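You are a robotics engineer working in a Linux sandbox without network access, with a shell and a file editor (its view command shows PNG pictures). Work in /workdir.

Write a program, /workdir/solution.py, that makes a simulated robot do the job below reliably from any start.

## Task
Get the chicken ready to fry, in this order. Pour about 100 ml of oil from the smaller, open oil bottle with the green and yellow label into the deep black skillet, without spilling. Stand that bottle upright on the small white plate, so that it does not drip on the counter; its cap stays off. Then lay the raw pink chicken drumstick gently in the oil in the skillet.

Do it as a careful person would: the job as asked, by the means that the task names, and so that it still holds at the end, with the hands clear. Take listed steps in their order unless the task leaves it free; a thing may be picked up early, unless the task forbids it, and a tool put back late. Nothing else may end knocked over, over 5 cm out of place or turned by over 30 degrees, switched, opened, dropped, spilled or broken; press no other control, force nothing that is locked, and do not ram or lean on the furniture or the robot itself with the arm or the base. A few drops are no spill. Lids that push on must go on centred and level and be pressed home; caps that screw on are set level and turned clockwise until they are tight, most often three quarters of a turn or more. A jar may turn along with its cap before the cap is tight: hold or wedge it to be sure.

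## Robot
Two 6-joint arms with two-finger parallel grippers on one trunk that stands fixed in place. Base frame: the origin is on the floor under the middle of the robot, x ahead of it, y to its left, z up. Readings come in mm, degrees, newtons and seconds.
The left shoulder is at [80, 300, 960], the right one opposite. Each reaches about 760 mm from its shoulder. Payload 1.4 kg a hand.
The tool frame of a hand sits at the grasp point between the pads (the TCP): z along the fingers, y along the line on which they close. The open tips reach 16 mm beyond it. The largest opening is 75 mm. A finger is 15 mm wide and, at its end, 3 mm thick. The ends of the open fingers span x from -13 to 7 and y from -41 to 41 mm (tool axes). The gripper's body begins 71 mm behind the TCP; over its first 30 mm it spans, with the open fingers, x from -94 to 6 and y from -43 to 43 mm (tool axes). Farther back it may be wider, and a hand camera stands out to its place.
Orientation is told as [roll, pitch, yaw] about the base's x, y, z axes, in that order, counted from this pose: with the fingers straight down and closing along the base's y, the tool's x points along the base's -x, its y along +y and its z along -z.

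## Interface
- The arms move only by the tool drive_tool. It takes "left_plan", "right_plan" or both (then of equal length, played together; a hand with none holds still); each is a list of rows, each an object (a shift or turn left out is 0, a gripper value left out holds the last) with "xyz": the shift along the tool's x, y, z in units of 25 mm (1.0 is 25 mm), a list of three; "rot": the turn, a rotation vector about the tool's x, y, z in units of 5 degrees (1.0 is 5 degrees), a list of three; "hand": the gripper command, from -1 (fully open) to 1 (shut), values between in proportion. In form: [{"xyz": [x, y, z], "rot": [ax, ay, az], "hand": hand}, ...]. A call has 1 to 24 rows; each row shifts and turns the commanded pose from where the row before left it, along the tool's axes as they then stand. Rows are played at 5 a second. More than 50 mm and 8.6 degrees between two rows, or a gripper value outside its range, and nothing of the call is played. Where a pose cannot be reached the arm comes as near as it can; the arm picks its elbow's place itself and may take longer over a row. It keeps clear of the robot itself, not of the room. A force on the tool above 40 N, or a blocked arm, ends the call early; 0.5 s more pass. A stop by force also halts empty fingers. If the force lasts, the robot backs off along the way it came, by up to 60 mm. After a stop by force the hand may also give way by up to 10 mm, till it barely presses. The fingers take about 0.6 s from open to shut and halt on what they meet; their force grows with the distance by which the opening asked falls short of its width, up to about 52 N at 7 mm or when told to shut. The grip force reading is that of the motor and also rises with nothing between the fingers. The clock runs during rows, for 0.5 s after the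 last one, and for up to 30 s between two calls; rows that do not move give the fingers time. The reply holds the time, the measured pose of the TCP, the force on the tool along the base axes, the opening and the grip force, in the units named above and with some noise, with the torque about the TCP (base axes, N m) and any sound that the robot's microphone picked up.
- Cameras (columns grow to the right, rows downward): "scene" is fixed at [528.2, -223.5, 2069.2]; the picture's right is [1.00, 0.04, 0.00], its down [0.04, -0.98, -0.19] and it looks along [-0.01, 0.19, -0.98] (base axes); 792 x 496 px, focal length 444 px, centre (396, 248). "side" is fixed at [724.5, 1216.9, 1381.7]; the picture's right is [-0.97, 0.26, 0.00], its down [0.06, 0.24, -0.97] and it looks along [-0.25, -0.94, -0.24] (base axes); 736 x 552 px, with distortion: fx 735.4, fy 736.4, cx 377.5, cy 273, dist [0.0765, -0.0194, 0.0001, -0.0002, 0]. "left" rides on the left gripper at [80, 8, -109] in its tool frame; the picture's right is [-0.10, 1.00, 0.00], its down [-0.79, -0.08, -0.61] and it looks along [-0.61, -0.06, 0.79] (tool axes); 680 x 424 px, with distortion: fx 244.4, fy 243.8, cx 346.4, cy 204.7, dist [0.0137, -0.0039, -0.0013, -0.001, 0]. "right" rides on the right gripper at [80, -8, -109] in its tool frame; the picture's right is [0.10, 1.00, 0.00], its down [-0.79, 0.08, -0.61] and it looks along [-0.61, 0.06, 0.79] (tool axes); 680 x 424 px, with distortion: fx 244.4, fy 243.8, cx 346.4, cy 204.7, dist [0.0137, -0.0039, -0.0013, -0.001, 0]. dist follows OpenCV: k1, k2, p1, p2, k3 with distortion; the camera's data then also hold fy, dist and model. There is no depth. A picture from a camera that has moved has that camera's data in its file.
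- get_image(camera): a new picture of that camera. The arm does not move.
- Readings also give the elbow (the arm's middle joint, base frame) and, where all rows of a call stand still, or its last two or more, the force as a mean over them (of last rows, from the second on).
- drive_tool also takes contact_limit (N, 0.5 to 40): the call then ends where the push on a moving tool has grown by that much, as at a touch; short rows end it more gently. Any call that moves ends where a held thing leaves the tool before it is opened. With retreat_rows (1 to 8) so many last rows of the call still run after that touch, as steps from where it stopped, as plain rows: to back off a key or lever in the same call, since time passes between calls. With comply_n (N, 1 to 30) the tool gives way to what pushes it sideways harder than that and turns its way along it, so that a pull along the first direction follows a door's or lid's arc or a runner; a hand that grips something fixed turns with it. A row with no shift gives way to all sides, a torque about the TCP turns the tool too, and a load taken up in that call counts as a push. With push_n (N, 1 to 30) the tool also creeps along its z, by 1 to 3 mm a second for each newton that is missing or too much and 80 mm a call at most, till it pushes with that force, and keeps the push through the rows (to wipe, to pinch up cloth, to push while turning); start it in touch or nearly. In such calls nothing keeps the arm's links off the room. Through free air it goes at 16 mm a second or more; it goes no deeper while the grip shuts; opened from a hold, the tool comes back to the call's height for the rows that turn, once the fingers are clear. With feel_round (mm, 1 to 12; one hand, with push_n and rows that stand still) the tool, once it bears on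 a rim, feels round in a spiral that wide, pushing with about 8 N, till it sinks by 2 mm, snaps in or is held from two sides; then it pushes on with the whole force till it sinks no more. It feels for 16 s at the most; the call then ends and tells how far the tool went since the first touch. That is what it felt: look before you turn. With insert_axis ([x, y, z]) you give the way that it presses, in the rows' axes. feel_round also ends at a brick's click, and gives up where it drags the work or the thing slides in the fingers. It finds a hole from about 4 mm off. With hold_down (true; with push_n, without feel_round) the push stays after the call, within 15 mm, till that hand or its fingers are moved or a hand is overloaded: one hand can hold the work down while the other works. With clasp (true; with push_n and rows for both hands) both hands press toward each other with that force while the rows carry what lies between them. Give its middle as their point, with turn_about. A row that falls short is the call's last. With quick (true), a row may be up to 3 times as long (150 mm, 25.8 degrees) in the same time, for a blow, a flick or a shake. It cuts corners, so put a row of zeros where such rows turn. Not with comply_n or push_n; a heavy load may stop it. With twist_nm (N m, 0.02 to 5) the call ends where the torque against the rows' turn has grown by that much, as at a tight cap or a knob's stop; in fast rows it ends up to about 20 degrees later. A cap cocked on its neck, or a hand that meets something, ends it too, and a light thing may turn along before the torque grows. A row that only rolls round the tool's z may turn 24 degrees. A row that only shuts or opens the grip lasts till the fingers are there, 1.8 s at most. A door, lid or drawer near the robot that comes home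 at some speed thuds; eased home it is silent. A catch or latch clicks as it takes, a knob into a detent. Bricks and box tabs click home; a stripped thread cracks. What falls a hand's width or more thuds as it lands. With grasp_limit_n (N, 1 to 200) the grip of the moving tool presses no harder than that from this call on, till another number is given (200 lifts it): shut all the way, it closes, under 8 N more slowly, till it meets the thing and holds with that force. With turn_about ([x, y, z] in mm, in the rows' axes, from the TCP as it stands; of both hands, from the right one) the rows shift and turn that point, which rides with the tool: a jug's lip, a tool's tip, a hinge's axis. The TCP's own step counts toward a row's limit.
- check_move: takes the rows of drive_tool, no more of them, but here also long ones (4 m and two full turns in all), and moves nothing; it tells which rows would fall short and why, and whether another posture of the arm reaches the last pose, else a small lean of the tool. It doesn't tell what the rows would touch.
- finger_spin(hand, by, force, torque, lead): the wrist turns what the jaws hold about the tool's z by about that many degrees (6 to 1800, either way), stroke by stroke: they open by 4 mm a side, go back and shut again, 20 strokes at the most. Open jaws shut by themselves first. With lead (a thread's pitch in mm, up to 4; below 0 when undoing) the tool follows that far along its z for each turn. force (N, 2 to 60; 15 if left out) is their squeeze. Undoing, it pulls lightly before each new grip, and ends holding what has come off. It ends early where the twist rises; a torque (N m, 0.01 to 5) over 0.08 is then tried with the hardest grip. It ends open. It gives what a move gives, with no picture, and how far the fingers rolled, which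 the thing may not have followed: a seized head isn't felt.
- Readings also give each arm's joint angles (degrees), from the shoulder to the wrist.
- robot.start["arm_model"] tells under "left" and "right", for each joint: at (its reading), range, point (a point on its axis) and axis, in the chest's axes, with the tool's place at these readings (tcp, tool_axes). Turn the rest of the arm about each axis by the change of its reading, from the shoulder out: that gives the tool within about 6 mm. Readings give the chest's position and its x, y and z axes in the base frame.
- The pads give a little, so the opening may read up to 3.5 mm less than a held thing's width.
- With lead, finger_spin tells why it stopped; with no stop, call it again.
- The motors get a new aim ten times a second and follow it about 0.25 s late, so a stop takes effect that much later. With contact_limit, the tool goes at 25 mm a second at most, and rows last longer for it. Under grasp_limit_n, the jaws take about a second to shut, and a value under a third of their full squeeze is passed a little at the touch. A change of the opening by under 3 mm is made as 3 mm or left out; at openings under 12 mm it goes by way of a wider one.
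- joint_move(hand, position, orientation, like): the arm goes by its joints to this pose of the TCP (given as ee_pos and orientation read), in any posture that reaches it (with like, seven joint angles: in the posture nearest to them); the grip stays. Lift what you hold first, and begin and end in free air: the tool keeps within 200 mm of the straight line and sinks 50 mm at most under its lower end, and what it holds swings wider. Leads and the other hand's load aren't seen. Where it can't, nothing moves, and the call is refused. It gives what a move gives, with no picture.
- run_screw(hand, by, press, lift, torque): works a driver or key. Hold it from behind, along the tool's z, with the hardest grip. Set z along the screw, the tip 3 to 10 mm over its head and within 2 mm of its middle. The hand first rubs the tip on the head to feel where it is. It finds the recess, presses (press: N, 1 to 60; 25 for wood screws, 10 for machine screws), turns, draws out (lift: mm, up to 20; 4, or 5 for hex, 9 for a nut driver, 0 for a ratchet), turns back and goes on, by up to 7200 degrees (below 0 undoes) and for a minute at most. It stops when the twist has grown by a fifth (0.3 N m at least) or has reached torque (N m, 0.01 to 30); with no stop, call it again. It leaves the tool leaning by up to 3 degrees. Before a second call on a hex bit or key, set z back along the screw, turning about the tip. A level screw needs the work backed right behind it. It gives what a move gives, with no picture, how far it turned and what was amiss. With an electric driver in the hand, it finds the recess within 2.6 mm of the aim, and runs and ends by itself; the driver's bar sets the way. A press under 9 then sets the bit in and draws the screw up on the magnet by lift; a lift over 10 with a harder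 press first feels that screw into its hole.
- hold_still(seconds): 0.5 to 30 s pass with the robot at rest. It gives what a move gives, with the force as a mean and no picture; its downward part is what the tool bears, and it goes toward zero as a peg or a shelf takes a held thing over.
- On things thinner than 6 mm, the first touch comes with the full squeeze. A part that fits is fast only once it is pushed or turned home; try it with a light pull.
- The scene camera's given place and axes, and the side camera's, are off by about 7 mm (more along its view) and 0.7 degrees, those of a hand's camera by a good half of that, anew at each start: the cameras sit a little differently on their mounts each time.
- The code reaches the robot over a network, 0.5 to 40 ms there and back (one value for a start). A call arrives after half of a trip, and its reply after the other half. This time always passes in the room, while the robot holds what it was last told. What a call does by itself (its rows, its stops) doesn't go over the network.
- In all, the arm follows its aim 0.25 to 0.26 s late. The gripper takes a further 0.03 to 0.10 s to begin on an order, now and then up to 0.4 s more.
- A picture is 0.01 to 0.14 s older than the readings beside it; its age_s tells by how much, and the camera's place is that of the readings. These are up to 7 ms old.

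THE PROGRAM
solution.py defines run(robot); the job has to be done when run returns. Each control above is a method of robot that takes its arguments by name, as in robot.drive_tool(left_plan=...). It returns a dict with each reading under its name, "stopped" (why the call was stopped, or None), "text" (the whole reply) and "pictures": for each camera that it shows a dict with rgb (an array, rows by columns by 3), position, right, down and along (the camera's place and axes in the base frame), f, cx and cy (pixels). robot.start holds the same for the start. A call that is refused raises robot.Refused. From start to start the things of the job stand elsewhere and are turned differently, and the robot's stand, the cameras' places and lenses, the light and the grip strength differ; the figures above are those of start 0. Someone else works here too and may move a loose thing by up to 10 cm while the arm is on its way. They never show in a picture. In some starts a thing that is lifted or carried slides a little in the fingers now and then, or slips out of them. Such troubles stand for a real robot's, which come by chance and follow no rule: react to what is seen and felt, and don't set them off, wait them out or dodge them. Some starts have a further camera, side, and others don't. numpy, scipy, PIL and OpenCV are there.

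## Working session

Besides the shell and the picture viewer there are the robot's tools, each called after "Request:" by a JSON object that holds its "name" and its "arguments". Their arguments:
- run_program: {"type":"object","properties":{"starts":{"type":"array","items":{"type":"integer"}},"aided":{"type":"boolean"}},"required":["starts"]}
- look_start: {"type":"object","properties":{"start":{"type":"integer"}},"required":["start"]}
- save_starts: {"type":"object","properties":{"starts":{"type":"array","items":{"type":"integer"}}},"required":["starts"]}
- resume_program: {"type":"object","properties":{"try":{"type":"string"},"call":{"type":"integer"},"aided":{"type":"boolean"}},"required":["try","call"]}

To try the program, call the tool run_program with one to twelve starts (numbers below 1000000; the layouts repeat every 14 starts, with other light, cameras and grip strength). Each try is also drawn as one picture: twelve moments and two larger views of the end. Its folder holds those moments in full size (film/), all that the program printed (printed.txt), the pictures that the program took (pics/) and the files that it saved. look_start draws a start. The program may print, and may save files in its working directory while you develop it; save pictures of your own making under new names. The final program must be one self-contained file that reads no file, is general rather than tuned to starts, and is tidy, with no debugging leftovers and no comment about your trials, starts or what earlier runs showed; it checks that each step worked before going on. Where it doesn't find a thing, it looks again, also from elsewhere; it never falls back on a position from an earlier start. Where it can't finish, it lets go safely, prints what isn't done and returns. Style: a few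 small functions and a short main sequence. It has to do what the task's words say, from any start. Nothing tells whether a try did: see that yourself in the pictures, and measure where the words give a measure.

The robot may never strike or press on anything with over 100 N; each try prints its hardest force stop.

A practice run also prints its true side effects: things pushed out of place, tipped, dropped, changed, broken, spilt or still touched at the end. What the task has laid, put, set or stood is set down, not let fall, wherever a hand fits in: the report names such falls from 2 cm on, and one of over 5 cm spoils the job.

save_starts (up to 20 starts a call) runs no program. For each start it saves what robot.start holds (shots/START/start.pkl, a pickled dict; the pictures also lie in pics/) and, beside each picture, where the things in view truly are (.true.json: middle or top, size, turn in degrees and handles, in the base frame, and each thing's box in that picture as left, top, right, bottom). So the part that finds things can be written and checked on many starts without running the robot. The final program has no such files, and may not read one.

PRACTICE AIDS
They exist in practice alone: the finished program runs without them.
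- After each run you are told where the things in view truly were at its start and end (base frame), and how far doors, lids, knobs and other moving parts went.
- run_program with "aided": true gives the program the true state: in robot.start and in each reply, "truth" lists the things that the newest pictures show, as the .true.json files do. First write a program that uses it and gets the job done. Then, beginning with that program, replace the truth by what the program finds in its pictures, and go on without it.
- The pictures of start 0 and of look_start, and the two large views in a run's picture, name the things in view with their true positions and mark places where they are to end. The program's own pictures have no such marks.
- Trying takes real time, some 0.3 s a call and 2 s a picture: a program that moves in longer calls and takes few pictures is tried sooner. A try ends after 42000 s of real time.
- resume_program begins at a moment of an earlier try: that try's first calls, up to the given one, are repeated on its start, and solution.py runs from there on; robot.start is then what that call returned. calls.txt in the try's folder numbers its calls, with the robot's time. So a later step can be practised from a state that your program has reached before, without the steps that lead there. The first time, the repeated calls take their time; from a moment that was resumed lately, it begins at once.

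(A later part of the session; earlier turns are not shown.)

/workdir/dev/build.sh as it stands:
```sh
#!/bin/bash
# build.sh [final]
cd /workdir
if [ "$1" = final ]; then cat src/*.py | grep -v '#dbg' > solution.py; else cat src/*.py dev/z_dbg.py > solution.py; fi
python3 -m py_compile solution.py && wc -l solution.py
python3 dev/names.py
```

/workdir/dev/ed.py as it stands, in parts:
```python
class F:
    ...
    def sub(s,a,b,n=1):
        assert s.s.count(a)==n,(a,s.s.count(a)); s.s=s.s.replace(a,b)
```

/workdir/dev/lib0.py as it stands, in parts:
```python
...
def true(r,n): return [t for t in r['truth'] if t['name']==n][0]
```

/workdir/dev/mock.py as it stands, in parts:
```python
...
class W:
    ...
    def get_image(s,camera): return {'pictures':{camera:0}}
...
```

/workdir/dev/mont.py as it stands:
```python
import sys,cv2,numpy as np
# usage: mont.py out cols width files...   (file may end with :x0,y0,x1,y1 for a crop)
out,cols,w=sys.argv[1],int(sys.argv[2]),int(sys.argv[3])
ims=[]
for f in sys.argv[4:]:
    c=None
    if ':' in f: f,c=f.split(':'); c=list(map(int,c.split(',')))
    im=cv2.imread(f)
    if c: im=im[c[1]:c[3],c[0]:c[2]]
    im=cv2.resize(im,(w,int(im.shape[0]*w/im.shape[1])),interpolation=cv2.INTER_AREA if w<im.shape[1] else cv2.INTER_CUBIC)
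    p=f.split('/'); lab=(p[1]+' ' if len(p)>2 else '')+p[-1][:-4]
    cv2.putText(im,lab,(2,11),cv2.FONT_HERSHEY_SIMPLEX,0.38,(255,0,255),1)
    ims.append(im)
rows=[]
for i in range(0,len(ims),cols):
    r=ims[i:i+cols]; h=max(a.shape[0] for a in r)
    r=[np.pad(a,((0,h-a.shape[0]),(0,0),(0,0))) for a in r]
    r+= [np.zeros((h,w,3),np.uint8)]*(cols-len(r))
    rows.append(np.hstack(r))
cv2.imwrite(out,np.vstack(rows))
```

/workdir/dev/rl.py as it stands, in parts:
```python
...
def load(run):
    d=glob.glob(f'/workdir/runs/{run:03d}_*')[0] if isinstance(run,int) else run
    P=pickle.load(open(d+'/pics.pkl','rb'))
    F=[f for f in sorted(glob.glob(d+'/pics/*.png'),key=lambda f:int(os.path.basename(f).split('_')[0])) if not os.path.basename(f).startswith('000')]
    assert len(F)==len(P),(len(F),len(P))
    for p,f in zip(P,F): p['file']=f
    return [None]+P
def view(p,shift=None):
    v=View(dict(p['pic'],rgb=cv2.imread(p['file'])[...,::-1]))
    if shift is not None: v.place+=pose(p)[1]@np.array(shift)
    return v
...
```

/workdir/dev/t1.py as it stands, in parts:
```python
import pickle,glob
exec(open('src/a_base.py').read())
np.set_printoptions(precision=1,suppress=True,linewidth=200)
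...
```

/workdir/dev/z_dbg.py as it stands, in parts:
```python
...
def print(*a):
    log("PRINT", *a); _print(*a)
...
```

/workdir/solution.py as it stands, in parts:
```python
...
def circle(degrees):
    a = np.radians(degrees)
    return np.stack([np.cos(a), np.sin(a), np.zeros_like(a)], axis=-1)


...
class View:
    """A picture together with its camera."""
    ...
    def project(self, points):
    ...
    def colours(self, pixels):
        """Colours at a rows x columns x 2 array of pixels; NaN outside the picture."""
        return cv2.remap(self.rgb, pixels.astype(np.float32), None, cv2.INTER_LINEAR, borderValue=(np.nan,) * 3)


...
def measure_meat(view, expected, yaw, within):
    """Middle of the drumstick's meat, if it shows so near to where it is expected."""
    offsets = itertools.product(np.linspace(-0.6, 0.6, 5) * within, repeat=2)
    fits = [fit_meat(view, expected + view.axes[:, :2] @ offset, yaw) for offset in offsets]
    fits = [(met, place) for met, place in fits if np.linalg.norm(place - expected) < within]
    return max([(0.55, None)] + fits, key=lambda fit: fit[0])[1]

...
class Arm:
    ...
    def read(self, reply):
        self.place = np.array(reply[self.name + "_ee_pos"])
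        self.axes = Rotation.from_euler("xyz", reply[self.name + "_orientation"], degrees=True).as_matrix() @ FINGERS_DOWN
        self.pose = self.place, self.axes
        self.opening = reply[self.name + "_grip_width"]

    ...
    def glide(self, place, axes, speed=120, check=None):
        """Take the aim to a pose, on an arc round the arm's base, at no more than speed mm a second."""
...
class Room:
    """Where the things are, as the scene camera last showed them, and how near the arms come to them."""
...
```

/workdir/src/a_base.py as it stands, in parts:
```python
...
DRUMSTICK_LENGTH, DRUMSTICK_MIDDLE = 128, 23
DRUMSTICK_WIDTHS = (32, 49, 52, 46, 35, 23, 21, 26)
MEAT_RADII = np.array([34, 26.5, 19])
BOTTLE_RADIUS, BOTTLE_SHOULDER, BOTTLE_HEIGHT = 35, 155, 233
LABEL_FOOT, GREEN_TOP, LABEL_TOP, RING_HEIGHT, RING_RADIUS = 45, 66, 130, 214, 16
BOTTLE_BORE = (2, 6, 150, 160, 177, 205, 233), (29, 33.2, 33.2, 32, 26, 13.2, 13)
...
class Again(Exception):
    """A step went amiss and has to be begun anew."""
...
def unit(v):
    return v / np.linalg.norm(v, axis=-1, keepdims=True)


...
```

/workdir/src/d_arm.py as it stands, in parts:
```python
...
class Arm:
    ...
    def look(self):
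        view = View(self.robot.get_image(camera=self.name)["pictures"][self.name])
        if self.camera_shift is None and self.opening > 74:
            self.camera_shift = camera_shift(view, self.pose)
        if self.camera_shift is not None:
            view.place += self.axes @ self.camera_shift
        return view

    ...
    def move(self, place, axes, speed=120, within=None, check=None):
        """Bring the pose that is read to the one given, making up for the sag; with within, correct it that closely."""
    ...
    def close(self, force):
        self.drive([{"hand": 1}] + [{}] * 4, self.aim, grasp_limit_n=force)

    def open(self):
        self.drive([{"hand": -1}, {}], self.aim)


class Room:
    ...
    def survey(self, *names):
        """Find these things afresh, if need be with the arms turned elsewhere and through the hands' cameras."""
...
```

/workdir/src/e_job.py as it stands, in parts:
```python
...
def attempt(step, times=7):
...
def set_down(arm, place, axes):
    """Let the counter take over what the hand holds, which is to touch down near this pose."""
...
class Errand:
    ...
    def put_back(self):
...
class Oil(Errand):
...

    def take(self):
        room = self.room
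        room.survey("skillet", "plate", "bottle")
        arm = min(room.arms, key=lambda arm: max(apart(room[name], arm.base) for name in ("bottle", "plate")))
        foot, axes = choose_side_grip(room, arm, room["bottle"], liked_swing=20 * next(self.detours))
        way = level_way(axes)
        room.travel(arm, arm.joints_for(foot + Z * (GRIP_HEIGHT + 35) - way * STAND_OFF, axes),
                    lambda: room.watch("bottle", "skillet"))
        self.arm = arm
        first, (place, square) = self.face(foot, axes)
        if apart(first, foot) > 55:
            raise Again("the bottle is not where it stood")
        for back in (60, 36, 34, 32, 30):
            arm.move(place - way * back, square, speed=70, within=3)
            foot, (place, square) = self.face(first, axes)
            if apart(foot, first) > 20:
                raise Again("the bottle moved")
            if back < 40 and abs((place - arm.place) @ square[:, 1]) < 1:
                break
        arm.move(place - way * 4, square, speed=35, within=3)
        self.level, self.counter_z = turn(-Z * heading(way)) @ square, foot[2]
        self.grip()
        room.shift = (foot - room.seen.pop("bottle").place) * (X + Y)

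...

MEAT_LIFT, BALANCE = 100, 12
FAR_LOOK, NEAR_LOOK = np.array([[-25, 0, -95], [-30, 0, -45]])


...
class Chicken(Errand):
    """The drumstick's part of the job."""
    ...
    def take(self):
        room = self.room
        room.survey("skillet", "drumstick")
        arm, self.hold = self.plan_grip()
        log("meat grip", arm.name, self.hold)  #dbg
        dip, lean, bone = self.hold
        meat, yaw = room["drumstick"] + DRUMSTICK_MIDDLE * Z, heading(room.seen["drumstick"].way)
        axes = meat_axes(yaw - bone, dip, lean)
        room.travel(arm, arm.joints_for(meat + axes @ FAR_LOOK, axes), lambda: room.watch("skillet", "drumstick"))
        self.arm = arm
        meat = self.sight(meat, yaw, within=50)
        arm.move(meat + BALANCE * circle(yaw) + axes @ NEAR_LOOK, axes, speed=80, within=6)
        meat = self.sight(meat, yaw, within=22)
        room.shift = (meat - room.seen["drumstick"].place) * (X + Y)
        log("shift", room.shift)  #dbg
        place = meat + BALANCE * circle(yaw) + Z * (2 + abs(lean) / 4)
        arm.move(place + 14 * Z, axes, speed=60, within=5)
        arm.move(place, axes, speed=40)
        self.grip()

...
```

```bash
cd /workdir; for r in 014_start10 021_start7 022_start106 022_start114 024_start110; do echo == $r; grep -A40 "meat grip" runs/$r/log.txt | grep -E "meat grip|holding|left the|sight|laying|off centre" | cut -c1-150 | head -14; done; cat dev/ds.py; cat dev/ed.py; cat dev/summ.py | head -30
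```

```text
== 014_start10
  15.8 p1 meat grip left (50 -12 0)
  19.9 p2 sight [509.7 339.6 915.0] 7.2 56.3 [499.3 341.5 944.8] [502.8 341.1 939.8] [468.3 358.6 1025.3]
  21.8 p3 sight [506.9 335.7 915.0] 6.1 55.7 [500.3 336.7 943.7] [503.5 337.2 939.5] [504.4 355.5 991.4]
  35.8 p4 REPLY stopped in row 4 (left hand): the held thing left the tool; the commanded pose is now the measured one stopped in row 4 (left hand): t
  35.8 p4 PRINT lay: the left arm was stopped: stopped in row 4 (left hand): the held thing left the tool; the commanded pose is now the measured one
  41.1 p5 meat grip left (50 0 0)
  45.0 p6 sight [492.8 355.3 915.0] -11.7 52.8 [493.6 355.1 937.5] [489.0 356.8 937.0] [446.0 364.6 1028.6]
  47.0 p7 sight [494.6 350.4 915.0] -12.1 54.3 [491.4 351.5 939.1] [489.3 352.5 936.8] [492.5 356.1 990.0]
  81.2 p11 drumstick off centre [-48.2 22.1 0.0]
== 021_start7
 129.6 p48 meat grip left (50 0 0)
 135.1 p51 sight [500.5 332.9 929.6] [-8.4 -6.4 -8.4] 2.0 6.9 [463.3 339.1 1028.7]
 138.5 p52 sight [506.7 334.3 927.4] [6.2 1.4 -2.2] 6.9 6.6 [505.9 334.1 982.5]
 146.9 p52 holding 46.2 [518.8 336.0 929.5]
 151.0 p52 REPLY stopped in row 11 (left hand): the held thing left the tool; the commanded pose is now the measured one stopped in row 11 (left hand)
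 151.0 p52 PRINT lay: the left arm was stopped: stopped in row 11 (left hand): the held thing left the tool; the commanded pose is now the measured on
 152.5 p52 holding 0.0 [515.6 335.6 1018.1]
 158.1 p53 drumstick off centre [-110.6 315.7 0.0]
 158.1 p54 meat grip left (50 12 0)
 163.1 p57 sight [482.2 355.0 923.0] [-0.4 3.2 -15.0] -5.5 -1.4 [436.6 336.3 1024.4]
 166.6 p58 sight [480.9 355.2 927.9] [-1.3 0.2 4.9] -1.4 -0.6 [485.7 344.7 974.1]
 174.8 p58 holding 44.3 [494.6 355.4 933.5]
 185.8 p60 holding 44.4 [550.5 60.6 1033.5]
 205.7 p61 drumstick off centre [-49.0 22.3 0.0]
== 022_start106
 128.7 p48 meat grip left (55 0 0)
 134.2 p51 sight [-7.3 5.4 -3.1] 0.6
 137.3 p52 sight [1.5 0.3 -0.6] 0.6
 145.4 p52 holding 47.4 [516.7 387.5 935.0]
 148.2 p52 REPLY stopped in row 10 (left hand): the held thing left the tool; the commanded pose is now the measured one stopped in row 10 (left hand)
 148.2 p52 PRINT lay: stopped in row 10 (left hand): the held thing left the tool; the commanded pose is now the measured one
 149.7 p52 holding 3.7 [516.3 386.6 1030.5]
 155.0 p53 drumstick off centre [-94.9 304.7 0.0]
 155.0 p54 meat grip left (55 12 0)
 159.8 p57 sight [1.1 -0.4 -5.7] -9.0
 163.0 p58 sight [1.8 0.8 -0.3] -9.0
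 170.6 p58 holding 44.3 [512.7 393.6 939.5]
 174.2 p58 laying ease 23.4
 180.9 p60 holding 43.1 [577.3 129.5 1040.7]
== 022_start114
 154.2 p52 meat grip left (45 12 0)
 160.3 p55 sight [-12.0 -1.2 -6.5] 1.5
 163.4 p56 sight [1.5 -1.2 1.3] 1.5
 171.2 p56 holding 45.6 [512.5 292.6 937.3]
 174.6 p56 REPLY stopped in row 9 (left hand): the held thing left the tool; the commanded pose is now the measured one stopped in row 9 (left hand): 
 174.6 p56 PRINT lay: stopped in row 9 (left hand): the held thing left the tool; the commanded pose is now the measured one
 176.1 p56 holding 0.0 [511.8 292.2 1011.8]
 182.6 p57 drumstick off centre [-160.0 230.3 0.0]
 182.6 p58 meat grip left (45 12 0)
 187.7 p61 sight [-0.3 1.8 -8.5] -2.7
 190.8 p62 sight [1.2 -1.6 1.9] -2.7
 198.6 p62 holding 45.4 [507.7 297.6 936.8]
 202.3 p62 laying ease 15.5
 208.4 p64 holding 42.8 [625.5 113.1 1033.0]
== 024_start110
 124.0 p44 meat grip right (55 12 0)
 131.1 p48 sight [5.6 33.4 16.9] -43.0
 133.9 p49 sight [4.7 -1.8 -4.5] -43.0
 143.5 p49 holding 44.8 [602.2 -192.2 958.5]
 146.6 p49 REPLY stopped in row 8 (right hand): the held thing left the tool; the commanded pose is now the measured one stopped in row 8 (right hand)
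 146.6 p49 PRINT lay: stopped in row 8 (right hand): the held thing left the tool; the commanded pose is now the measured one
 148.1 p49 holding 0.0 [567.2 -200.0 1029.5]
 154.8 p50 drumstick off centre [135.3 273.2 0.0]
 154.8 p51 meat grip right (55 12 0)
 161.5 p55 sight [6.2 0.5 8.8] -41.3
 164.6 p56 sight [-6.8 -3.2 2.3] -41.3
 173.4 p56 holding 45.2 [586.4 -195.0 958.7]
 176.2 p56 laying ease 25.0
 182.9 p58 holding 43.6 [404.5 -445.1 1060.2]
"""scene data set: yields (name, picture dict, truth places)"""
exec(open('/workdir/dev/rl.py').read())
def truth(lay):
    T={}
    for s in range(lay,42,14):
        for f in glob.glob(f'/workdir/shots/{s}/pics/*.true.json'):
            for t in json.load(open(f))['things']: T[t['name']]=t
    k,D=T['deep skillet'],T['chicken drumstick']
    return dict(skillet=k['centre']-circle(k['yaw'])*95.5,plate=np.array(T['side plate']['centre']),bottle=np.array(T['oil bottle']['centre']),
                drumstick=D['centre']-circle(D['yaw'])*20,handle=k['yaw'],dyaw=D['yaw'])
TR=[truth(l) for l in range(14)]
def dataset():
    try: return pickle.load(open('/tmp/ds.pkl','rb'))
    except Exception: pass
    out=[]
    for f in sorted(glob.glob('/workdir/shots/*/start.pkl'),key=lambda f:int(f.split('/')[3])):
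        s=int(f.split('/')[3]); out.append((str(s),pickle.load(open(f,'rb'))['pictures']['scene'],TR[s%14]))
    for d in sorted(glob.glob('/workdir/runs/02[124-9]_*/pics.pkl')):
        d=os.path.dirname(d); s=int(d.split('start')[1]); p=load(d)[1]
        out.append(('r%d'%s,dict(p['pic'],rgb=cv2.imread(p['file'])[...,::-1]),TR[s%14]))
    pickle.dump(out,open('/tmp/ds.pkl','wb')); return out
def worse(pic,rng):
    g=np.exp(rng.uniform(np.log(.75),np.log(1.15)))*np.exp(rng.normal(size=3)*.02)
    im=cv2.GaussianBlur(pic['rgb'].astype(np.float32),(0,0),rng.uniform(.1,.7))
    sat=np.clip((im-245)/10,0,1); im=im*g; im=im*(1-sat)+sat*min(255,255*g.mean())
    return dict(pic,rgb=np.clip(im+rng.normal(size=im.shape)*rng.uniform(0,2.5),0,255).astype(np.uint8))
def table(rows,names,cols):
    rows=np.array(rows,float); names=np.array(names)
    for i,n in enumerate(cols.split()):
        o=np.argsort(rows[:,i]); f=lambda k:' '.join('%.2f(%s)'%(rows[j,i],names[j]) for j in k)
        print('%-7s med %.2f low'%(n,np.median(rows[:,i])),f(o[:4]),'high',f(o[-4:]))
class F:
    def __init__(s,p): s.p='/workdir/src/'+p; s.s=open(s.p).read()
    def __enter__(s): return s
    def __exit__(s,t,*a):
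        if t is None: open(s.p,'w').write(s.s)
    def rep(s,a,b,new):
        i=s.s.index(a); j=s.s.index(b,i) if b else len(s.s); s.s=s.s[:i]+new+s.s[j:]
    def sub(s,a,b,n=1):
        assert s.s.count(a)==n,(a,s.s.count(a)); s.s=s.s.replace(a,b)
import pickle,json,sys,glob,numpy as np,cv2
ims=[];sd=[]
for s in range(20):
    d=pickle.load(open(f'shots/{s}/start.pkl','rb'))
    T={}
    for f in glob.glob(f'shots/{s}/pics/*.true.json'):
        for t in json.load(open(f))['things']: T[t['name']]=t
    print(s,[ (c,p['position'].tolist(),p['rgb'].shape[:2],p['f'],'dist' in p) for c,p in d['pictures'].items() if c in('scene','side')], d['left_ee_pos'],d['right_ee_pos'],d['chest position'])
    for n in ['oil bottle','deep skillet','side plate','chicken drumstick','chicken tray']:
        t=T.get(n); print('    ',n,t and (t['centre'],t['size'],t['yaw'],t['foot_top_z'],t.get('handles')))
    print('    ',[(n,T[n]['centre']) for n in T if n not in ['oil bottle','deep skillet','side plate','chicken drumstick','chicken tray','lid','biscuit']])
    ims.append(d['pictures']['scene']['rgb']); sd.append(d['pictures']['side']['rgb'])
for k in range(0,20,4):
    a=[cv2.resize(i,(792,496)) for i in ims[k:k+4]]
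    cv2.imwrite(f'dev/sc{k}.png',np.vstack([np.hstack(a[:2]),np.hstack(a[2:])])[...,::-1])
a=[cv2.resize(i,(400,300)) for i in sd]
cv2.imwrite('dev/sides.png',np.vstack([np.hstack(a[i:i+5]) for i in range(0,20,5)])[...,::-1])
```

```bash
cd /workdir; python3 - <<'E'
import json,glob,numpy as np
for s in range(14):
    d=json.load(open(f'/workdir/shots/{s}/pics/000_scene.true.json'))
    d=d if isinstance(d,list) else d.get('things',d)
    T={t['name']:t for t in d}
    a,b=T['chicken drumstick'],T['chicken tray']
    print(s,a['centre'],a['yaw'],a['size'],b['centre'],b['yaw'],b['size'], np.round(np.array(a['centre'])-b['centre']), T['deep skillet']['centre'],T['deep skillet']['yaw'])
E
for d in runs/030_start3*; do echo $d $(ls $d/pics | grep png | tail -12 | tr '\n' ' '); done; cat runs/030_start311/pics/181_left.json; cat runs/030_start311/pics/173_scene.json
```

```text
0 [532.0, 337.0, 938.0] 0.0 [128.0, 53.0, 38.0] [550.0, 380.0, 929.0] 90.0 [210.0, 290.0, 28.0] [-18. -43.   9.] [691.0, 39.0, 962.0] 0.0
1 [482.0, 287.0, 938.0] 0.0 [128.0, 53.0, 38.0] [500.0, 330.0, 929.0] 90.0 [210.0, 290.0, 28.0] [-18. -43.   9.] [641.0, -11.0, 962.0] 0.0
2 [532.0, 287.0, 938.0] 0.0 [128.0, 53.0, 38.0] [550.0, 330.0, 929.0] 90.0 [210.0, 290.0, 28.0] [-18. -43.   9.] [570.0, 61.0, 962.0] -176.0
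3 [482.0, 287.0, 938.0] 0.0 [128.0, 53.0, 38.0] [500.0, 330.0, 929.0] 90.0 [210.0, 290.0, 28.0] [-18. -43.   9.] [641.0, -11.0, 962.0] 0.0
4 [532.0, 337.0, 938.0] 0.0 [128.0, 53.0, 38.0] [550.0, 380.0, 929.0] 90.0 [210.0, 290.0, 28.0] [-18. -43.   9.] [691.0, 39.0, 962.0] 0.0
5 [532.0, 387.0, 938.0] 0.0 [128.0, 53.0, 38.0] [550.0, 430.0, 929.0] 90.0 [210.0, 290.0, 28.0] [-18. -43.   9.] [691.0, 89.0, 962.0] 0.0
6 [535.0, 338.0, 938.0] 0.0 [128.0, 53.0, 38.0] [554.0, 381.0, 929.0] 90.0 [210.0, 290.0, 28.0] [-19. -43.   9.] [691.0, 39.0, 962.0] 0.0
7 [532.0, 337.0, 938.0] 0.0 [128.0, 53.0, 38.0] [550.0, 380.0, 929.0] 90.0 [210.0, 290.0, 28.0] [-18. -43.   9.] [691.0, 39.0, 962.0] 0.0
8 [532.0, 387.0, 938.0] 0.0 [128.0, 53.0, 38.0] [550.0, 430.0, 929.0] 90.0 [210.0, 290.0, 28.0] [-18. -43.   9.] [691.0, 89.0, 962.0] 0.0
9 [482.0, 337.0, 938.0] 0.0 [128.0, 53.0, 38.0] [500.0, 380.0, 929.0] 90.0 [210.0, 290.0, 28.0] [-18. -43.   9.] [641.0, 39.0, 962.0] 0.0
10 [532.0, 337.0, 938.0] 0.0 [128.0, 53.0, 38.0] [550.0, 380.0, 929.0] 90.0 [210.0, 290.0, 28.0] [-18. -43.   9.] [691.0, 39.0, 962.0] 0.0
11 [209.0, 614.0, 938.0] 45.0 [128.0, 53.0, 38.0] [191.0, 658.0, 929.0] 135.0 [210.0, 290.0, 28.0] [ 18. -44.   9.] [531.0, 516.0, 962.0] 45.0
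runs/030_start308 140_scene.png 141_right.png 148_right.png 156_scene.png 157_scene.png 158_scene.png 161_scene.png 163_scene.png 164_left.png 167_left.png 177_scene.png 191_scene.png
runs/030_start309 136_scene.png 137_right.png 145_right.png 153_scene.png 154_scene.png 155_scene.png 158_scene.png 160_scene.png 161_left.png 163_left.png 174_scene.png 187_scene.png
runs/030_start310 125_scene.png 126_right.png 134_right.png 143_scene.png 144_scene.png 145_scene.png 148_scene.png 150_scene.png 151_left.png 153_left.png 164_scene.png 178_scene.png
runs/030_start311 172_scene.png 173_scene.png 176_scene.png 178_scene.png 179_left.png 181_left.png 194_scene.png 210_scene.png 226_scene.png 242_scene.png 258_scene.png 274_scene.png
runs/030_start312 128_scene.png 129_right.png 139_right.png 147_scene.png 148_scene.png 149_scene.png 152_scene.png 154_scene.png 155_left.png 157_left.png 168_scene.png 182_scene.png
runs/030_start313 115_scene.png 116_right.png 125_right.png 134_scene.png 135_scene.png 136_scene.png 139_scene.png 141_scene.png 142_left.png 145_left.png 155_scene.png 169_scene.png
runs/030_start314 123_scene.png 124_right.png 133_right.png 141_scene.png 142_scene.png 143_scene.png 146_scene.png 148_scene.png 149_left.png 151_left.png 164_scene.png 178_scene.png
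runs/030_start315 132_scene.png 133_right.png 141_right.png 149_scene.png 150_scene.png 151_scene.png 154_scene.png 156_scene.png 157_left.png 159_left.png 170_scene.png 184_scene.png
{"position": [329.2, 239.2, 1039.9], "right": [0.0885, 0.9602, 0.2648], "down": [0.3013, -0.2792, 0.9117], "along": [0.9494, -0.0009, -0.3141], "f": 244.4, "cx": 346.4, "cy": 204.7, "fy": 243.8, "dist": [0.0137, -0.0039, -0.0013, -0.001, 0], "model": "radial", "age_s": 0.019}{"position": [469.4, -155.3, 2079.1], "right": [0.9815, -0.1913, 0.0], "down": [-0.1906, -0.9778, -0.0872], "along": [0.0167, 0.0856, -0.9962], "f": 475.6, "cx": 396.0, "cy": 248.0, "age_s": 0.037}Traceback (most recent call last):
  File "<stdin>", line 6, in <module>
KeyError: 'chicken tray'
```

```bash
cd /workdir; cp -r src dev/src_bak5; cp solution.py dev/solution_029_030.py; cat dev/rl.py; cat > dev/t_rim.py <<'E'
import glob,json,sys,os
log=lambda *a:None
exec(''.join(open(f).read() for f in sorted(glob.glob('/workdir/src/*.py'))))
def rim_scan(view, meat, yaw):
    offsets, skews = np.arange(26, 76.0), circle(yaw + np.arange(-45, 46, 3))
    lines = meat + 5 * Z + (skews[:, None] * np.arange(-44.5, 45)[:, None]).reshape(-1, 3)
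    out=[]
    for outward in circle(yaw + np.array([-90, 90])):
        inner, outer = (view.colours(view.project(lines + np.outer(offsets + step, outward)[:, None])).mean(axis=2) for step in (-3, 3))
        contrast = np.nan_to_num(np.log((outer + 10) / (inner + 10))).reshape(len(offsets), len(skews), 3, -1).mean(axis=3).min(axis=2)
        i,j=np.unravel_index(contrast.argmax(),contrast.shape)
        out.append((offsets[i],-45+3*j,round(float(contrast.max()),2),round(float(contrast[:20].max()),2)))
    return out
D={308:(532,337),309:(482,287),310:(532,287),311:(482,287),312:(532,337),313:(532,387),314:(534,338),315:(532,337)}
for s,(x,y) in D.items():
    for f in sorted(glob.glob(f'/workdir/runs/030_start{s}/pics/*_left.png'))[1:]:
        v=View(dict(json.load(open(f[:-3]+'json')),rgb=cv2.imread(f)[...,::-1]))
        m=measure_meat(v,np.array([x-25,y,938.]),0,50)
        print(s,os.path.basename(f),m is not None and (m.round(),rim_scan(v,m,0)))
E
python3 dev/t_rim.py; python3 dev/mont.py /tmp/m.png 3 450 runs/030_start308/pics/164_left.png runs/030_start309/pics/161_left.png runs/030_start310/pics/151_left.png runs/030_start312/pics/155_left.png runs/030_start313/pics/142_left.png runs/030_start314/pics/149_left.png runs/030_start315/pics/157_left.png runs/030_start315/pics/159_left.png runs/030_start311/pics/179_left.png
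```

```text
"""helpers to replay pictures of runs"""
import pickle,glob,json,os,sys,time,types
exec(''.join(open(f).read() for f in sorted(glob.glob('/workdir/src/*.py'))))
log=lambda *a:None
np.set_printoptions(precision=1,suppress=True,linewidth=200)
def load(run):
    d=glob.glob(f'/workdir/runs/{run:03d}_*')[0] if isinstance(run,int) else run
    P=pickle.load(open(d+'/pics.pkl','rb'))
    F=[f for f in sorted(glob.glob(d+'/pics/*.png'),key=lambda f:int(os.path.basename(f).split('_')[0])) if not os.path.basename(f).startswith('000')]
    assert len(F)==len(P),(len(F),len(P))
    for p,f in zip(P,F): p['file']=f
    return [None]+P
def view(p,shift=None):
    v=View(dict(p['pic'],rgb=cv2.imread(p['file'])[...,::-1]))
    if shift is not None: v.place+=pose(p)[1]@np.array(shift)
    return v
def pose(p,name=None):
    n=name or p['camera']; r=p['read']
    return np.array(r[n+'_ee_pos']),Rotation.from_euler('xyz',r[n+'_orientation'],degrees=True).as_matrix()@FINGERS_DOWN
def overlay(p,v,foot,axis,box=(250,0,470,330),k=3,lines=()):
    im=cv2.imread(p['file']); im=(255*(im/255.)**0.7).astype(np.uint8)
    im=cv2.resize(im[box[1]:box[3],box[0]:box[2]],None,fx=k,fy=k,interpolation=cv2.INTER_CUBIC)
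    side=np.cross(axis,v.place-foot); fr=np.array([np.cross(unit(side),axis),unit(side),axis]); g=np.degrees(np.arccos(35/np.linalg.norm(side)))
    pts=[35*circle(a)+h*Z for a in (-g,g) for h in range(0,160,3)]+[35*circle(a)+h*Z for a in np.arange(-g,g,6) for h in (LABEL_FOOT,GREEN_TOP,LABEL_TOP)]
    def dots(P,c):
        for u in v.project(P):
            cv2.circle(im,(int(round((u[0]+.5-box[0])*k)),int(round((u[1]+.5-box[1])*k))),1,c,-1)
    dots(foot+np.array(pts)@fr,(0,0,255))
    for L in lines: dots(L,(255,0,0))
    return im
def heldview(p,shift):
    v=view(p,shift); pl,R=pose(p); axis=R@BOTTLE_IN_HAND; ac=R[:,1]
    v.rgb[round(v.project(pl+R@PALM_EDGE)[1]):]=np.nan
    f,a=measure_bottle(v,pl-GRIP_HEIGHT*axis,axis,97,(p['read'][p['camera']+'_grip_width']+2.5)/70)
    return v,f-ac*((f-pl)@ac),unit(a-ac*(a@ac))
def oilline(v,f,a,fill):
    up=unit(Z-a[2]*a); near=np.cross(a,up)*np.sign(np.cross(a,up)@(v.place-f))
    sl=np.tan(np.radians(fill.skew)-np.arcsin(a[2])); h=np.arange(10,170,2.); l=fill.head-bore(233)+sl*(h-233)
    return f+h[:,None]*a+l[:,None]*up+np.sqrt(np.maximum(bore(h)**2-l**2,0))[:,None]*near
308 164_left.png (array([509., 335., 915.]), [(np.float64(63.0), np.int64(3), 1.79, -0.06), (np.float64(30.0), np.int64(-6), 0.1, 0.1)])
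308 167_left.png (array([503., 333., 927.]), [(np.float64(57.0), np.int64(3), 2.07, 0.05), (np.float64(31.0), np.int64(-12), 0.05, 0.05)])
309 161_left.png (array([464., 293., 940.]), [(np.float64(63.0), np.int64(-6), 1.96, 0.0), (np.float64(34.0), np.int64(-6), 0.1, 0.1)])
309 163_left.png (array([458., 296., 942.]), [(np.float64(61.0), np.int64(-6), 2.13, 0.17), (np.float64(30.0), np.int64(-3), 0.12, 0.12)])
310 151_left.png (array([487., 295., 935.]), [(np.float64(55.0), np.int64(3), 1.17, -0.01), (np.float64(30.0), np.int64(-6), 0.04, 0.04)])
310 153_left.png (array([492., 293., 936.]), [(np.float64(54.0), np.int64(6), 1.4, 0.1), (np.float64(40.0), np.int64(27), 0.03, 0.03)])
311 158_left.png (array([456., 292., 939.]), [(np.float64(64.0), np.int64(0), 1.88, 0.02), (np.float64(31.0), np.int64(-3), 0.08, 0.08)])
311 160_left.png (array([447., 289., 942.]), [(np.float64(59.0), np.int64(0), 2.05, 0.07), (np.float64(30.0), np.int64(0), 0.1, 0.1)])
311 179_left.png (array([441., 254., 943.]), [(np.float64(33.0), np.int64(3), 1.45, 1.45), (np.float64(35.0), np.int64(-15), 0.06, 0.06)])
311 181_left.png (array([439., 255., 942.]), [(np.float64(32.0), np.int64(0), 1.7, 1.7), (np.float64(48.0), np.int64(3), 0.08, 0.07)])
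312 155_left.png (array([507., 336., 927.]), [(np.float64(57.0), np.int64(0), 1.63, -0.03), (np.float64(31.0), np.int64(-9), 0.06, 0.06)])
312 157_left.png (array([511., 337., 925.]), [(np.float64(58.0), np.int64(0), 1.92, -0.03), (np.float64(30.0), np.int64(-9), 0.07, 0.07)])
313 142_left.png (array([504., 381., 915.]), [(np.float64(65.0), np.int64(6), 1.81, -0.04), (np.float64(31.0), np.int64(-3), 0.11, 0.11)])
313 145_left.png (array([505., 379., 922.]), [(np.float64(63.0), np.int64(6), 1.75, -0.07), (np.float64(30.0), np.int64(-6), 0.07, 0.07)])
314 149_left.png (array([507., 336., 949.]), [(np.float64(60.0), np.int64(0), 1.64, -0.07), (np.float64(30.0), np.int64(0), 0.07, 0.07)])
314 151_left.png (array([507., 335., 944.]), [(np.float64(62.0), np.int64(0), 1.86, 0.01), (np.float64(30.0), np.int64(-3), 0.08, 0.08)])
315 157_left.png (array([508., 337., 926.]), [(np.float64(59.0), np.int64(3), 1.74, -0.02), (np.float64(30.0), np.int64(-3), 0.08, 0.08)])
315 159_left.png (array([509., 336., 928.]), [(np.float64(59.0), np.int64(3), 1.88, -0.05), (np.float64(30.0), np.int64(-6), 0.04, 0.04)])<string>:43: RuntimeWarning: invalid value encountered in divide
```

View /tmp/m.png

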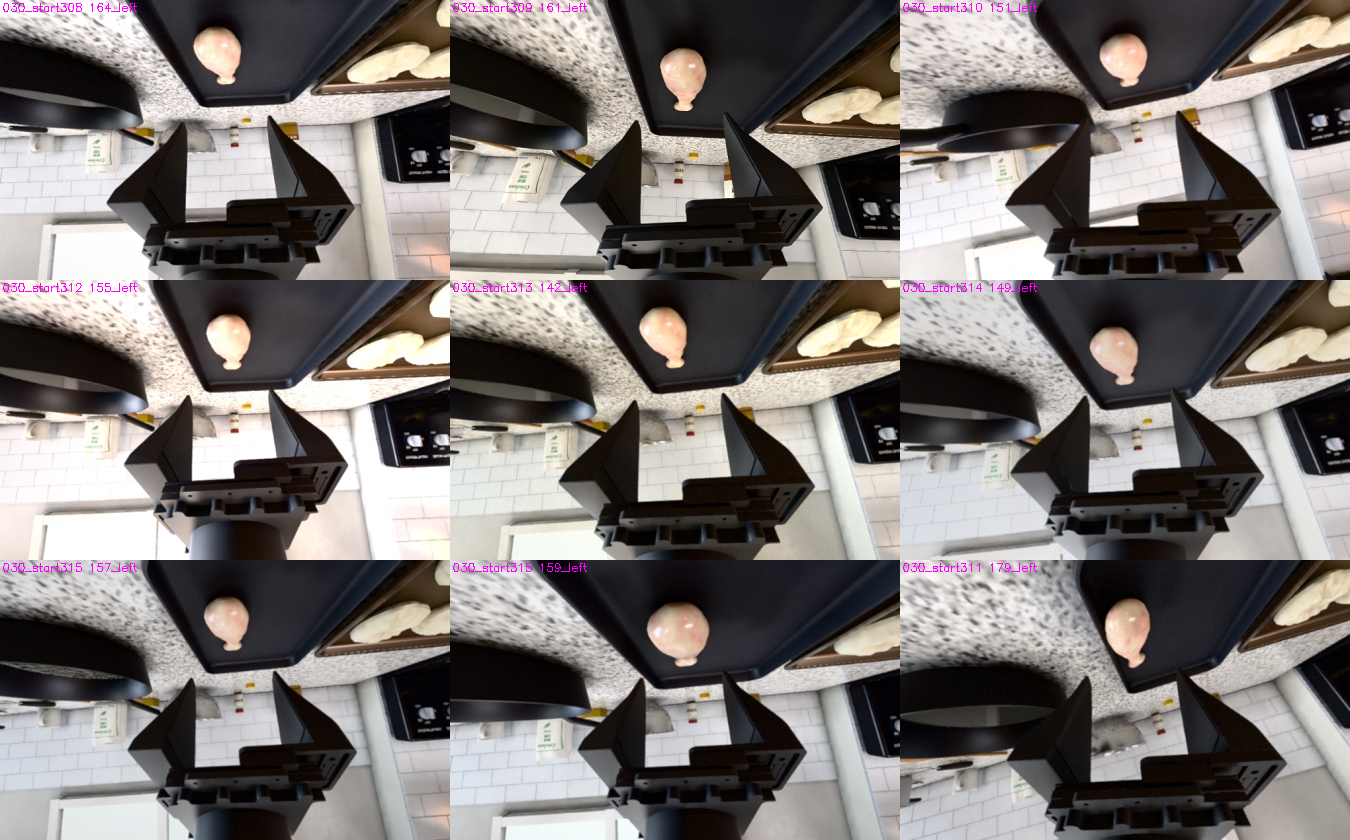

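```bash
cd /workdir; cat > /tmp/e.py <<'E'
exec(open('/workdir/dev/ed.py').read())
with F('a_base.py') as f:
    f.sub("    return v / np.linalg.norm(v, axis=-1, keepdims=True)\n","    return v / np.maximum(np.linalg.norm(v, axis=-1, keepdims=True), 1e-12)\n")
    f.sub("MEAT_RADII = np.array([34, 26.5, 19])\n","MEAT_RADII = np.array([34, 26.5, 19])\nTRAY_HEIGHT = 28\n")
with F('c_close.py') as f:
    f.s=f.s.rstrip('\n')+'''


def measure_rim(view, meat, yaw):
    """Distance and way from the meat to the dark tray's straight outer edge beside it; infinite if there is none near."""
    gaps, skews = np.arange(26, 76.0), circle(yaw + np.arange(-45, 46, 3))
    lines = meat + (TRAY_HEIGHT - DRUMSTICK_MIDDLE) * Z + np.vstack(skews[:, None] * np.arange(-44.5, 45)[:, None])
    best = 0.4, np.inf, np.zeros(3)
    for outward in circle(yaw + np.array([-90, 90])):
        inner, outer = (view.colours(view.project(lines + np.outer(gaps + step, outward)[:, None])).mean(axis=2)
                        for step in (-1.5, 1.5))
        thirds = np.nan_to_num(np.log((outer + 10) / (inner + 10))).reshape(len(gaps), len(skews), 3, -1).mean(axis=3)
        contrast = thirds.min(axis=2).max(axis=1)
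        best = max(best, (contrast.max(), gaps[contrast.argmax()], outward), key=lambda edge: edge[0])
    log("rim", best[0] * 100, *best[1:])  #dbg
    return best[1:]

'''
with F('e_job.py') as f:
    f.sub("MEAT_LIFT, BALANCE = 100, 12\n","MEAT_LIFT, BALANCE = 100, 12\nRIM_ROOM, FINGER_PLAY, FINGERTIP = 55, 9, 16\n")
    f.sub('''    def take(self):
        room = self.room
        room.survey("skillet", "drumstick")
''','''    def nudge(self, meat, way, axes):
        """Push the drumstick that way with the shut fingertips, which stay about as high as the tray's rim."""
        arm, contact = self.arm, meat - axes[:, 2] * FINGERTIP - way * MEAT_RADII[1] + 7 * Z
        arm.close(self.FORCE)
        arm.move(contact + 20 * Z, axes, speed=60, within=4)
        log("nudge over", arm.place - contact)  #dbg
        arm.move(contact, axes, speed=30)
        log("nudge down", arm.place - contact)  #dbg
        arm.move(contact + 32 * way, axes, speed=25)
        log("nudge end", arm.place - contact)  #dbg
        arm.move(contact + 20 * way + 30 * Z, axes, speed=60)

    def take(self):
        room = self.room
        room.survey("skillet", "drumstick")
''')
    f.sub('''        place = meat + BALANCE * circle(yaw) + Z * (2 + abs(lean) / 4)
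''','''        gap, outward = measure_rim(arm.look(), meat, yaw)
        if gap < RIM_ROOM - FINGER_PLAY:
            self.nudge(meat + BALANCE / 2 * circle(yaw), -outward, axes)
            raise Again("the drumstick lay too near the tray's rim for a finger to pass")
        place = meat + BALANCE * circle(yaw) - max(0, RIM_ROOM - gap) * outward + Z * (2 + abs(lean) / 4)
''')
E
python3 /tmp/e.py; sed -n '/^def set_down/,/^class Errand/p' src/e_job.py; sed -n '/def lay(self)/,/^def run/p' src/e_job.py; tail -5 src/c_close.py | cat -A | cut -c1-80; head -3 src/d_arm.py; grep -h " down " runs/02[248]_*/log.txt | head -40
```

```text
def set_down(arm, place, axes):
    """Let the counter take over what the hand holds, which is to touch down near this pose."""
    arm.move(place + 18 * Z, axes, speed=70, within=5)
    arm.glide(place - 4 * Z, axes, speed=25)
    for _ in range(14):
        height = arm.place[2]
        log("down", arm.place - place, arm.aim[0] - place)  #dbg
        if height - arm.aim[0][2] > 12:
            break
        arm.glide(arm.aim[0] - 5 * Z, axes, speed=20)
        if height - arm.place[2] < 2 and arm.place[2] - arm.aim[0][2] > 7:
            break
    else:
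        raise Again("nothing bears the load")
    arm.glide(arm.place - 2 * Z, arm.axes, speed=30)


class Errand:
    def lay(self):
        if not self.holding() and self.lies_in_oil():
            if self.laid:
                return
            raise Unfinished("it fell into the skillet instead of being laid there")
        self.pick_up()
        ease, (place, axes) = self.plan_laying(self.arm, *self.hold)
        log("laying ease", ease)  #dbg
        if ease < -5:
            self.put_back()
            raise Again("the skillet is out of reach with this grip")
        place = place * (X + Y) + Z * self.taken_at[0][2]
        self.arm.move(place + Z * MEAT_LIFT, axes, within=6)
        self.room.watch("skillet")
        log("over", place); self.arm.look()  #dbg
        if not self.holding():
            raise Again("the drumstick is not in the fingers")
        set_down(self.arm, place, axes)
        self.laid = True
        if not self.lies_in_oil():
            raise Again("the drumstick does not lie in the skillet")

    def back_off(self):
        arm = self.arm
        if arm.place[2] < COUNTER_Z + MEAT_LIFT:
            arm.move(arm.place * (X + Y) + Z * (COUNTER_Z + DRUMSTICK_MIDDLE + MEAT_LIFT), arm.axes, speed=70)


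def run(robot):
        contrast = thirds.min(axis=2).max(axis=1)$
        best = max(best, (contrast.max(), gaps[contrast.argmax()], outward), key
    log("rim", best[0] * 100, *best[1:])  #dbg$
    return best[1:]$
$
# ---------------------------------------------------------------- the arms

# Joints: base yaw, shoulder, elbow and wrist pitch (each from the line of the link before), wrist yaw, roll.
 110.1 p42 down [-1.1 0.2 -1.9] [-0.0 0.0 -4.0]
 111.2 p42 down [-0.1 -0.4 -2.0] [-0.0 0.0 -9.0]
 156.3 p52 down [1.8 -1.6 3.5] [0.0 -0.0 -4.0]
 119.2 p43 down [-3.2 0.5 -2.7] [0.0 0.0 -4.0]
 120.3 p43 down [-2.1 0.4 -2.9] [0.0 0.0 -9.0]
 166.4 p53 down [2.8 -2.9 3.5] [-0.0 0.0 -4.0]
 115.6 p44 down [-3.4 0.1 -4.9] [0.0 0.0 -4.0]
 116.7 p44 down [-1.6 -0.4 -5.4] [0.0 0.0 -9.0]
 188.5 p60 down [3.4 -1.3 4.3] [0.0 0.0 -4.0]
 102.6 p37 down [1.6 -0.6 -0.1] [0.0 0.0 -4.0]
 148.4 p48 down [-1.7 -0.7 -2.6] [-0.0 0.0 -4.0]
 149.6 p48 down [-1.6 -0.8 -2.9] [-0.0 0.0 -9.0]
 117.4 p47 down [-1.4 -0.8 -0.2] [0.0 0.0 -4.0]
 162.1 p57 down [0.4 -1.1 4.0] [0.0 0.0 -4.0]
 141.2 p48 down [-4.3 -1.0 -2.3] [0.0 0.0 -4.0]
 142.3 p48 down [-2.3 -0.6 -2.6] [0.0 0.0 -9.0]
 215.7 p64 down [2.9 -0.6 6.7] [0.0 0.0 -4.0]
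 110.7 p39 down [-3.2 -1.0 -4.2] [0.0 0.0 -4.0]
 111.9 p39 down [-1.3 -0.7 -4.4] [0.0 0.0 -9.0]
 157.9 p49 down [3.4 -1.8 2.7] [0.0 0.0 -4.0]
  76.2 p14 down [13.4 -1.6 44.0] [0.0 0.0 -4.0]
 190.2 p57 down [-0.8 1.0 -1.4] [-0.0 0.0 -4.0]
 239.7 p68 down [3.4 -2.6 6.2] [0.0 0.0 -4.0]
 139.5 p43 down [-3.2 0.1 -2.7] [0.0 0.0 -4.0]
 140.6 p43 down [-1.2 -0.7 -2.5] [0.0 0.0 -9.0]
 188.7 p53 down [-0.6 0.4 0.5] [0.0 0.0 -4.0]
 116.0 p49 down [-3.2 -0.8 -3.6] [0.0 0.0 -4.0]
 117.1 p49 down [-1.8 -0.6 -3.9] [0.0 0.0 -9.0]
 162.2 p59 down [0.8 -1.5 2.8] [0.0 0.0 -4.0]
 112.4 p46 down [-0.9 -0.4 -1.0] [0.0 0.0 -4.0]
 159.1 p56 down [2.6 -1.2 2.1] [0.0 0.0 -4.0]
 114.6 p45 down [-2.2 1.8 -3.3] [0.0 0.0 -4.0]
 115.8 p45 down [-0.1 1.4 -3.3] [0.0 0.0 -9.0]
 161.0 p55 down [-0.4 1.3 2.8] [0.0 -0.0 -4.0]
 146.8 p51 down [-3.1 0.9 1.6] [-0.0 -0.0 -4.0]
 108.8 p40 down [-1.0 2.4 -2.4] [0.0 0.0 -4.0]
 109.9 p40 down [-0.8 0.5 -2.6] [0.0 0.0 -9.0]
 187.7 p58 down [-1.4 0.7 -1.9] [0.0 0.0 -4.0]
 188.8 p58 down [0.0 -0.2 -3.1] [0.0 0.0 -9.0]
 115.8 p48 down [-0.0 -0.8 0.5] [0.0 0.0 -4.0]
```

```bash
cd /workdir; cat > /tmp/e.py <<'E'
exec(open('/workdir/dev/ed.py').read())
with F('e_job.py') as f:
    f.sub('''        arm.move(contact + 32 * way, axes, speed=25)
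''','''        arm.glide(arm.aim[0] + 32 * way, arm.aim[1], speed=25)
''')
    f.sub('''        set_down(self.arm, place, axes)
        self.laid = True
''','''        try:
            set_down(self.arm, place, axes)
        except Again:
            self.put_back()
            raise
        self.laid = True
''')
E
python3 /tmp/e.py
cat > dev/chicken_tail.py <<'E'


def _truth(robot, tag):
    T = robot.get_image(camera="scene").get("truth") or []
    T = T.get("things", []) if isinstance(T, dict) else T
    log("TRUTH", tag, *[(t["name"][8:], t["centre"], t.get("yaw"), t.get("tilt")) for t in T if t["name"].startswith("chicken")])
def _run(robot):
    robot.start = dict(robot.start, pictures=robot.get_image(camera="scene")["pictures"])
    room = Room(robot)
    survey = room.survey
    def logged(*names):
        survey(*names); _truth(robot, "survey")
    room.survey = logged
    attempt(Chicken(room).lay)
E
dev/build.sh; cat dev/chicken_tail.py >> solution.py; cat > dev/t_rim.py <<'E'
exec(open('/workdir/dev/rl.py').read())
log=lambda *a:print('   c%.0f'%a[1],end=' ')
D={308:(532,337),309:(482,287),310:(532,287),311:(482,287),312:(532,337),313:(532,387),314:(534,338),315:(532,337)}
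for s,(x,y) in D.items():
    for f in sorted(glob.glob(f'/workdir/runs/030_start{s}/pics/*_left.png'))[1:]:
        v=View(dict(json.load(open(f[:-3]+'json')),rgb=cv2.imread(f)[...,::-1]))
        log2=log; log=lambda *a:None
        m=measure_meat(v,np.array([x-25,y,938.]),0,50); log=log2
        t=time.time(); r=measure_rim(v,m,0); print(s,os.path.basename(f),r,'%.2fs'%(time.time()-t))
E
python3 dev/t_rim.py
```

```text
1181 solution.py
unused: []
   c115 308 164_left.png (np.float64(64.0), array([ 0., -1.,  0.])) 0.08s
   c134 308 167_left.png (np.float64(56.0), array([ 0., -1.,  0.])) 0.06s
   c118 309 161_left.png (np.float64(63.0), array([ 0., -1.,  0.])) 0.05s
   c156 309 163_left.png (np.float64(62.0), array([ 0., -1.,  0.])) 0.05s
   c79 310 151_left.png (np.float64(55.0), array([ 0., -1.,  0.])) 0.05s
   c102 310 153_left.png (np.float64(54.0), array([ 0., -1.,  0.])) 0.05s
   c121 311 158_left.png (np.float64(64.0), array([ 0., -1.,  0.])) 0.05s
   c130 311 160_left.png (np.float64(60.0), array([ 0., -1.,  0.])) 0.05s
   c100 311 179_left.png (np.float64(33.0), array([ 0., -1.,  0.])) 0.05s
   c105 311 181_left.png (np.float64(32.0), array([ 0., -1.,  0.])) 0.05s
   c119 312 155_left.png (np.float64(57.0), array([ 0., -1.,  0.])) 0.05s
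   c135 312 157_left.png (np.float64(58.0), array([ 0., -1.,  0.])) 0.05s
   c111 313 142_left.png (np.float64(65.0), array([ 0., -1.,  0.])) 0.05s
   c118 313 145_left.png (np.float64(64.0), array([ 0., -1.,  0.])) 0.05s
   c104 314 149_left.png (np.float64(61.0), array([ 0., -1.,  0.])) 0.05s
   c123 314 151_left.png (np.float64(62.0), array([ 0., -1.,  0.])) 0.05s
   c112 315 157_left.png (np.float64(60.0), array([ 0., -1.,  0.])) 0.05s
   c120 315 159_left.png (np.float64(60.0), array([ 0., -1.,  0.])) 0.05s
```

```bash
cd /workdir; sed -i 's/for step in (-1.5, 1.5))/for step in (-2, 2))/' src/c_close.py; dev/build.sh; cat dev/chicken_tail.py >> solution.py; grep -n "for step in" solution.py
```

```text
1181 solution.py
unused: []
392:                        for step in (-2, 2))
```

Request:
{"name": "resume_program", "arguments": {"try": "030_start311", "call": 151, "aided": true}}

```text
start 311: the program ran to its end; ended at 237 s after 61 calls; force stops 0; side effects: none; picture: runs/031_start311/film.png
truly, at the start (base frame, mm): oil bottle middle [515.0, -179.0, 1031.0], turned 0.0 degrees; deep skillet middle [641.0, -11.0, 962.0], turned 0.0 degrees; side plate middle [519.0, -363.0, 925.0], turned 89.0 degrees; chicken drumstick middle [482.0, 287.0, 938.0], turned 0.0 degrees; chicken tray middle [500.0, 330.0, 929.0], turned 90.0 degrees; biscuit middle [398.0, 535.0, 931.0]; biscuit middle [517.0, 531.0, 931.0]; right pan cupboard drawer middle [537.0, 320.0, 783.0], slid to 0.0 (shut 0.0, open 360.0); lid middle [500.0, -700.0, 991.0], turned 0.0 degrees; biscuit middle [398.0, 630.0, 931.0]; sour cream tub middle [500.0, -700.0, 954.0], turned 0.0 degrees; right baking cupboard drawer middle [537.0, -458.0, 783.0], slid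 to 0.0 (shut 0.0, open 360.0); biscuit middle [514.0, 628.0, 931.0]; baking sheet middle [462.0, 678.0, 926.0], turned -1.0 degrees
truly, at the end (base frame, mm): oil bottle middle [509.0, -360.0, 1038.0], turned -22.0 degrees; deep skillet middle [641.0, -11.0, 962.0], turned 0.0 degrees; side plate middle [519.0, -363.0, 925.0], turned 89.0 degrees; chicken drumstick middle [543.0, 21.0, 931.0], turned -55.0 degrees; chicken tray middle [500.0, 327.0, 929.0], turned 91.0 degrees; biscuit middle [398.0, 535.0, 931.0]; biscuit middle [517.0, 531.0, 931.0]; biscuit middle [398.0, 630.0, 931.0]; right pan cupboard drawer middle [537.0, 320.0, 783.0], slid to 0.0 (shut 0.0, open 360.0); baking sheet middle [462.0, 678.0, 926.0], turned -1.0 degrees; lid middle [500.0, -700.0, 991.0], turned 0.0 degrees; right baking cupboard drawer middle [537.0, -458.0, 783.0], slid to 0.0 (shut 0.0, open 360.0)
truly, parts that move: right pan cupboard drawer slides from 0 (shut) to 360 (open) mm: 0 at the start, 0 to 0 on the way, 0 at the end; right baking cupboard drawer slides from 0 (shut) to 360 (open) mm: 0 at the start, 0 to 0 on the way, 0 at the end; left baking cupboard drawer slides from 0 (shut) to 360 (open) mm: 0 at the start, 0 to 0 on the way, 0 at the end; left pan cupboard drawer slides from 0 (shut) to 360 (open) mm: 0 at the start, 0 to 0 on the way, 0 at the end
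lay: the drumstick lay too near the tray's rim for a finger to pass
```

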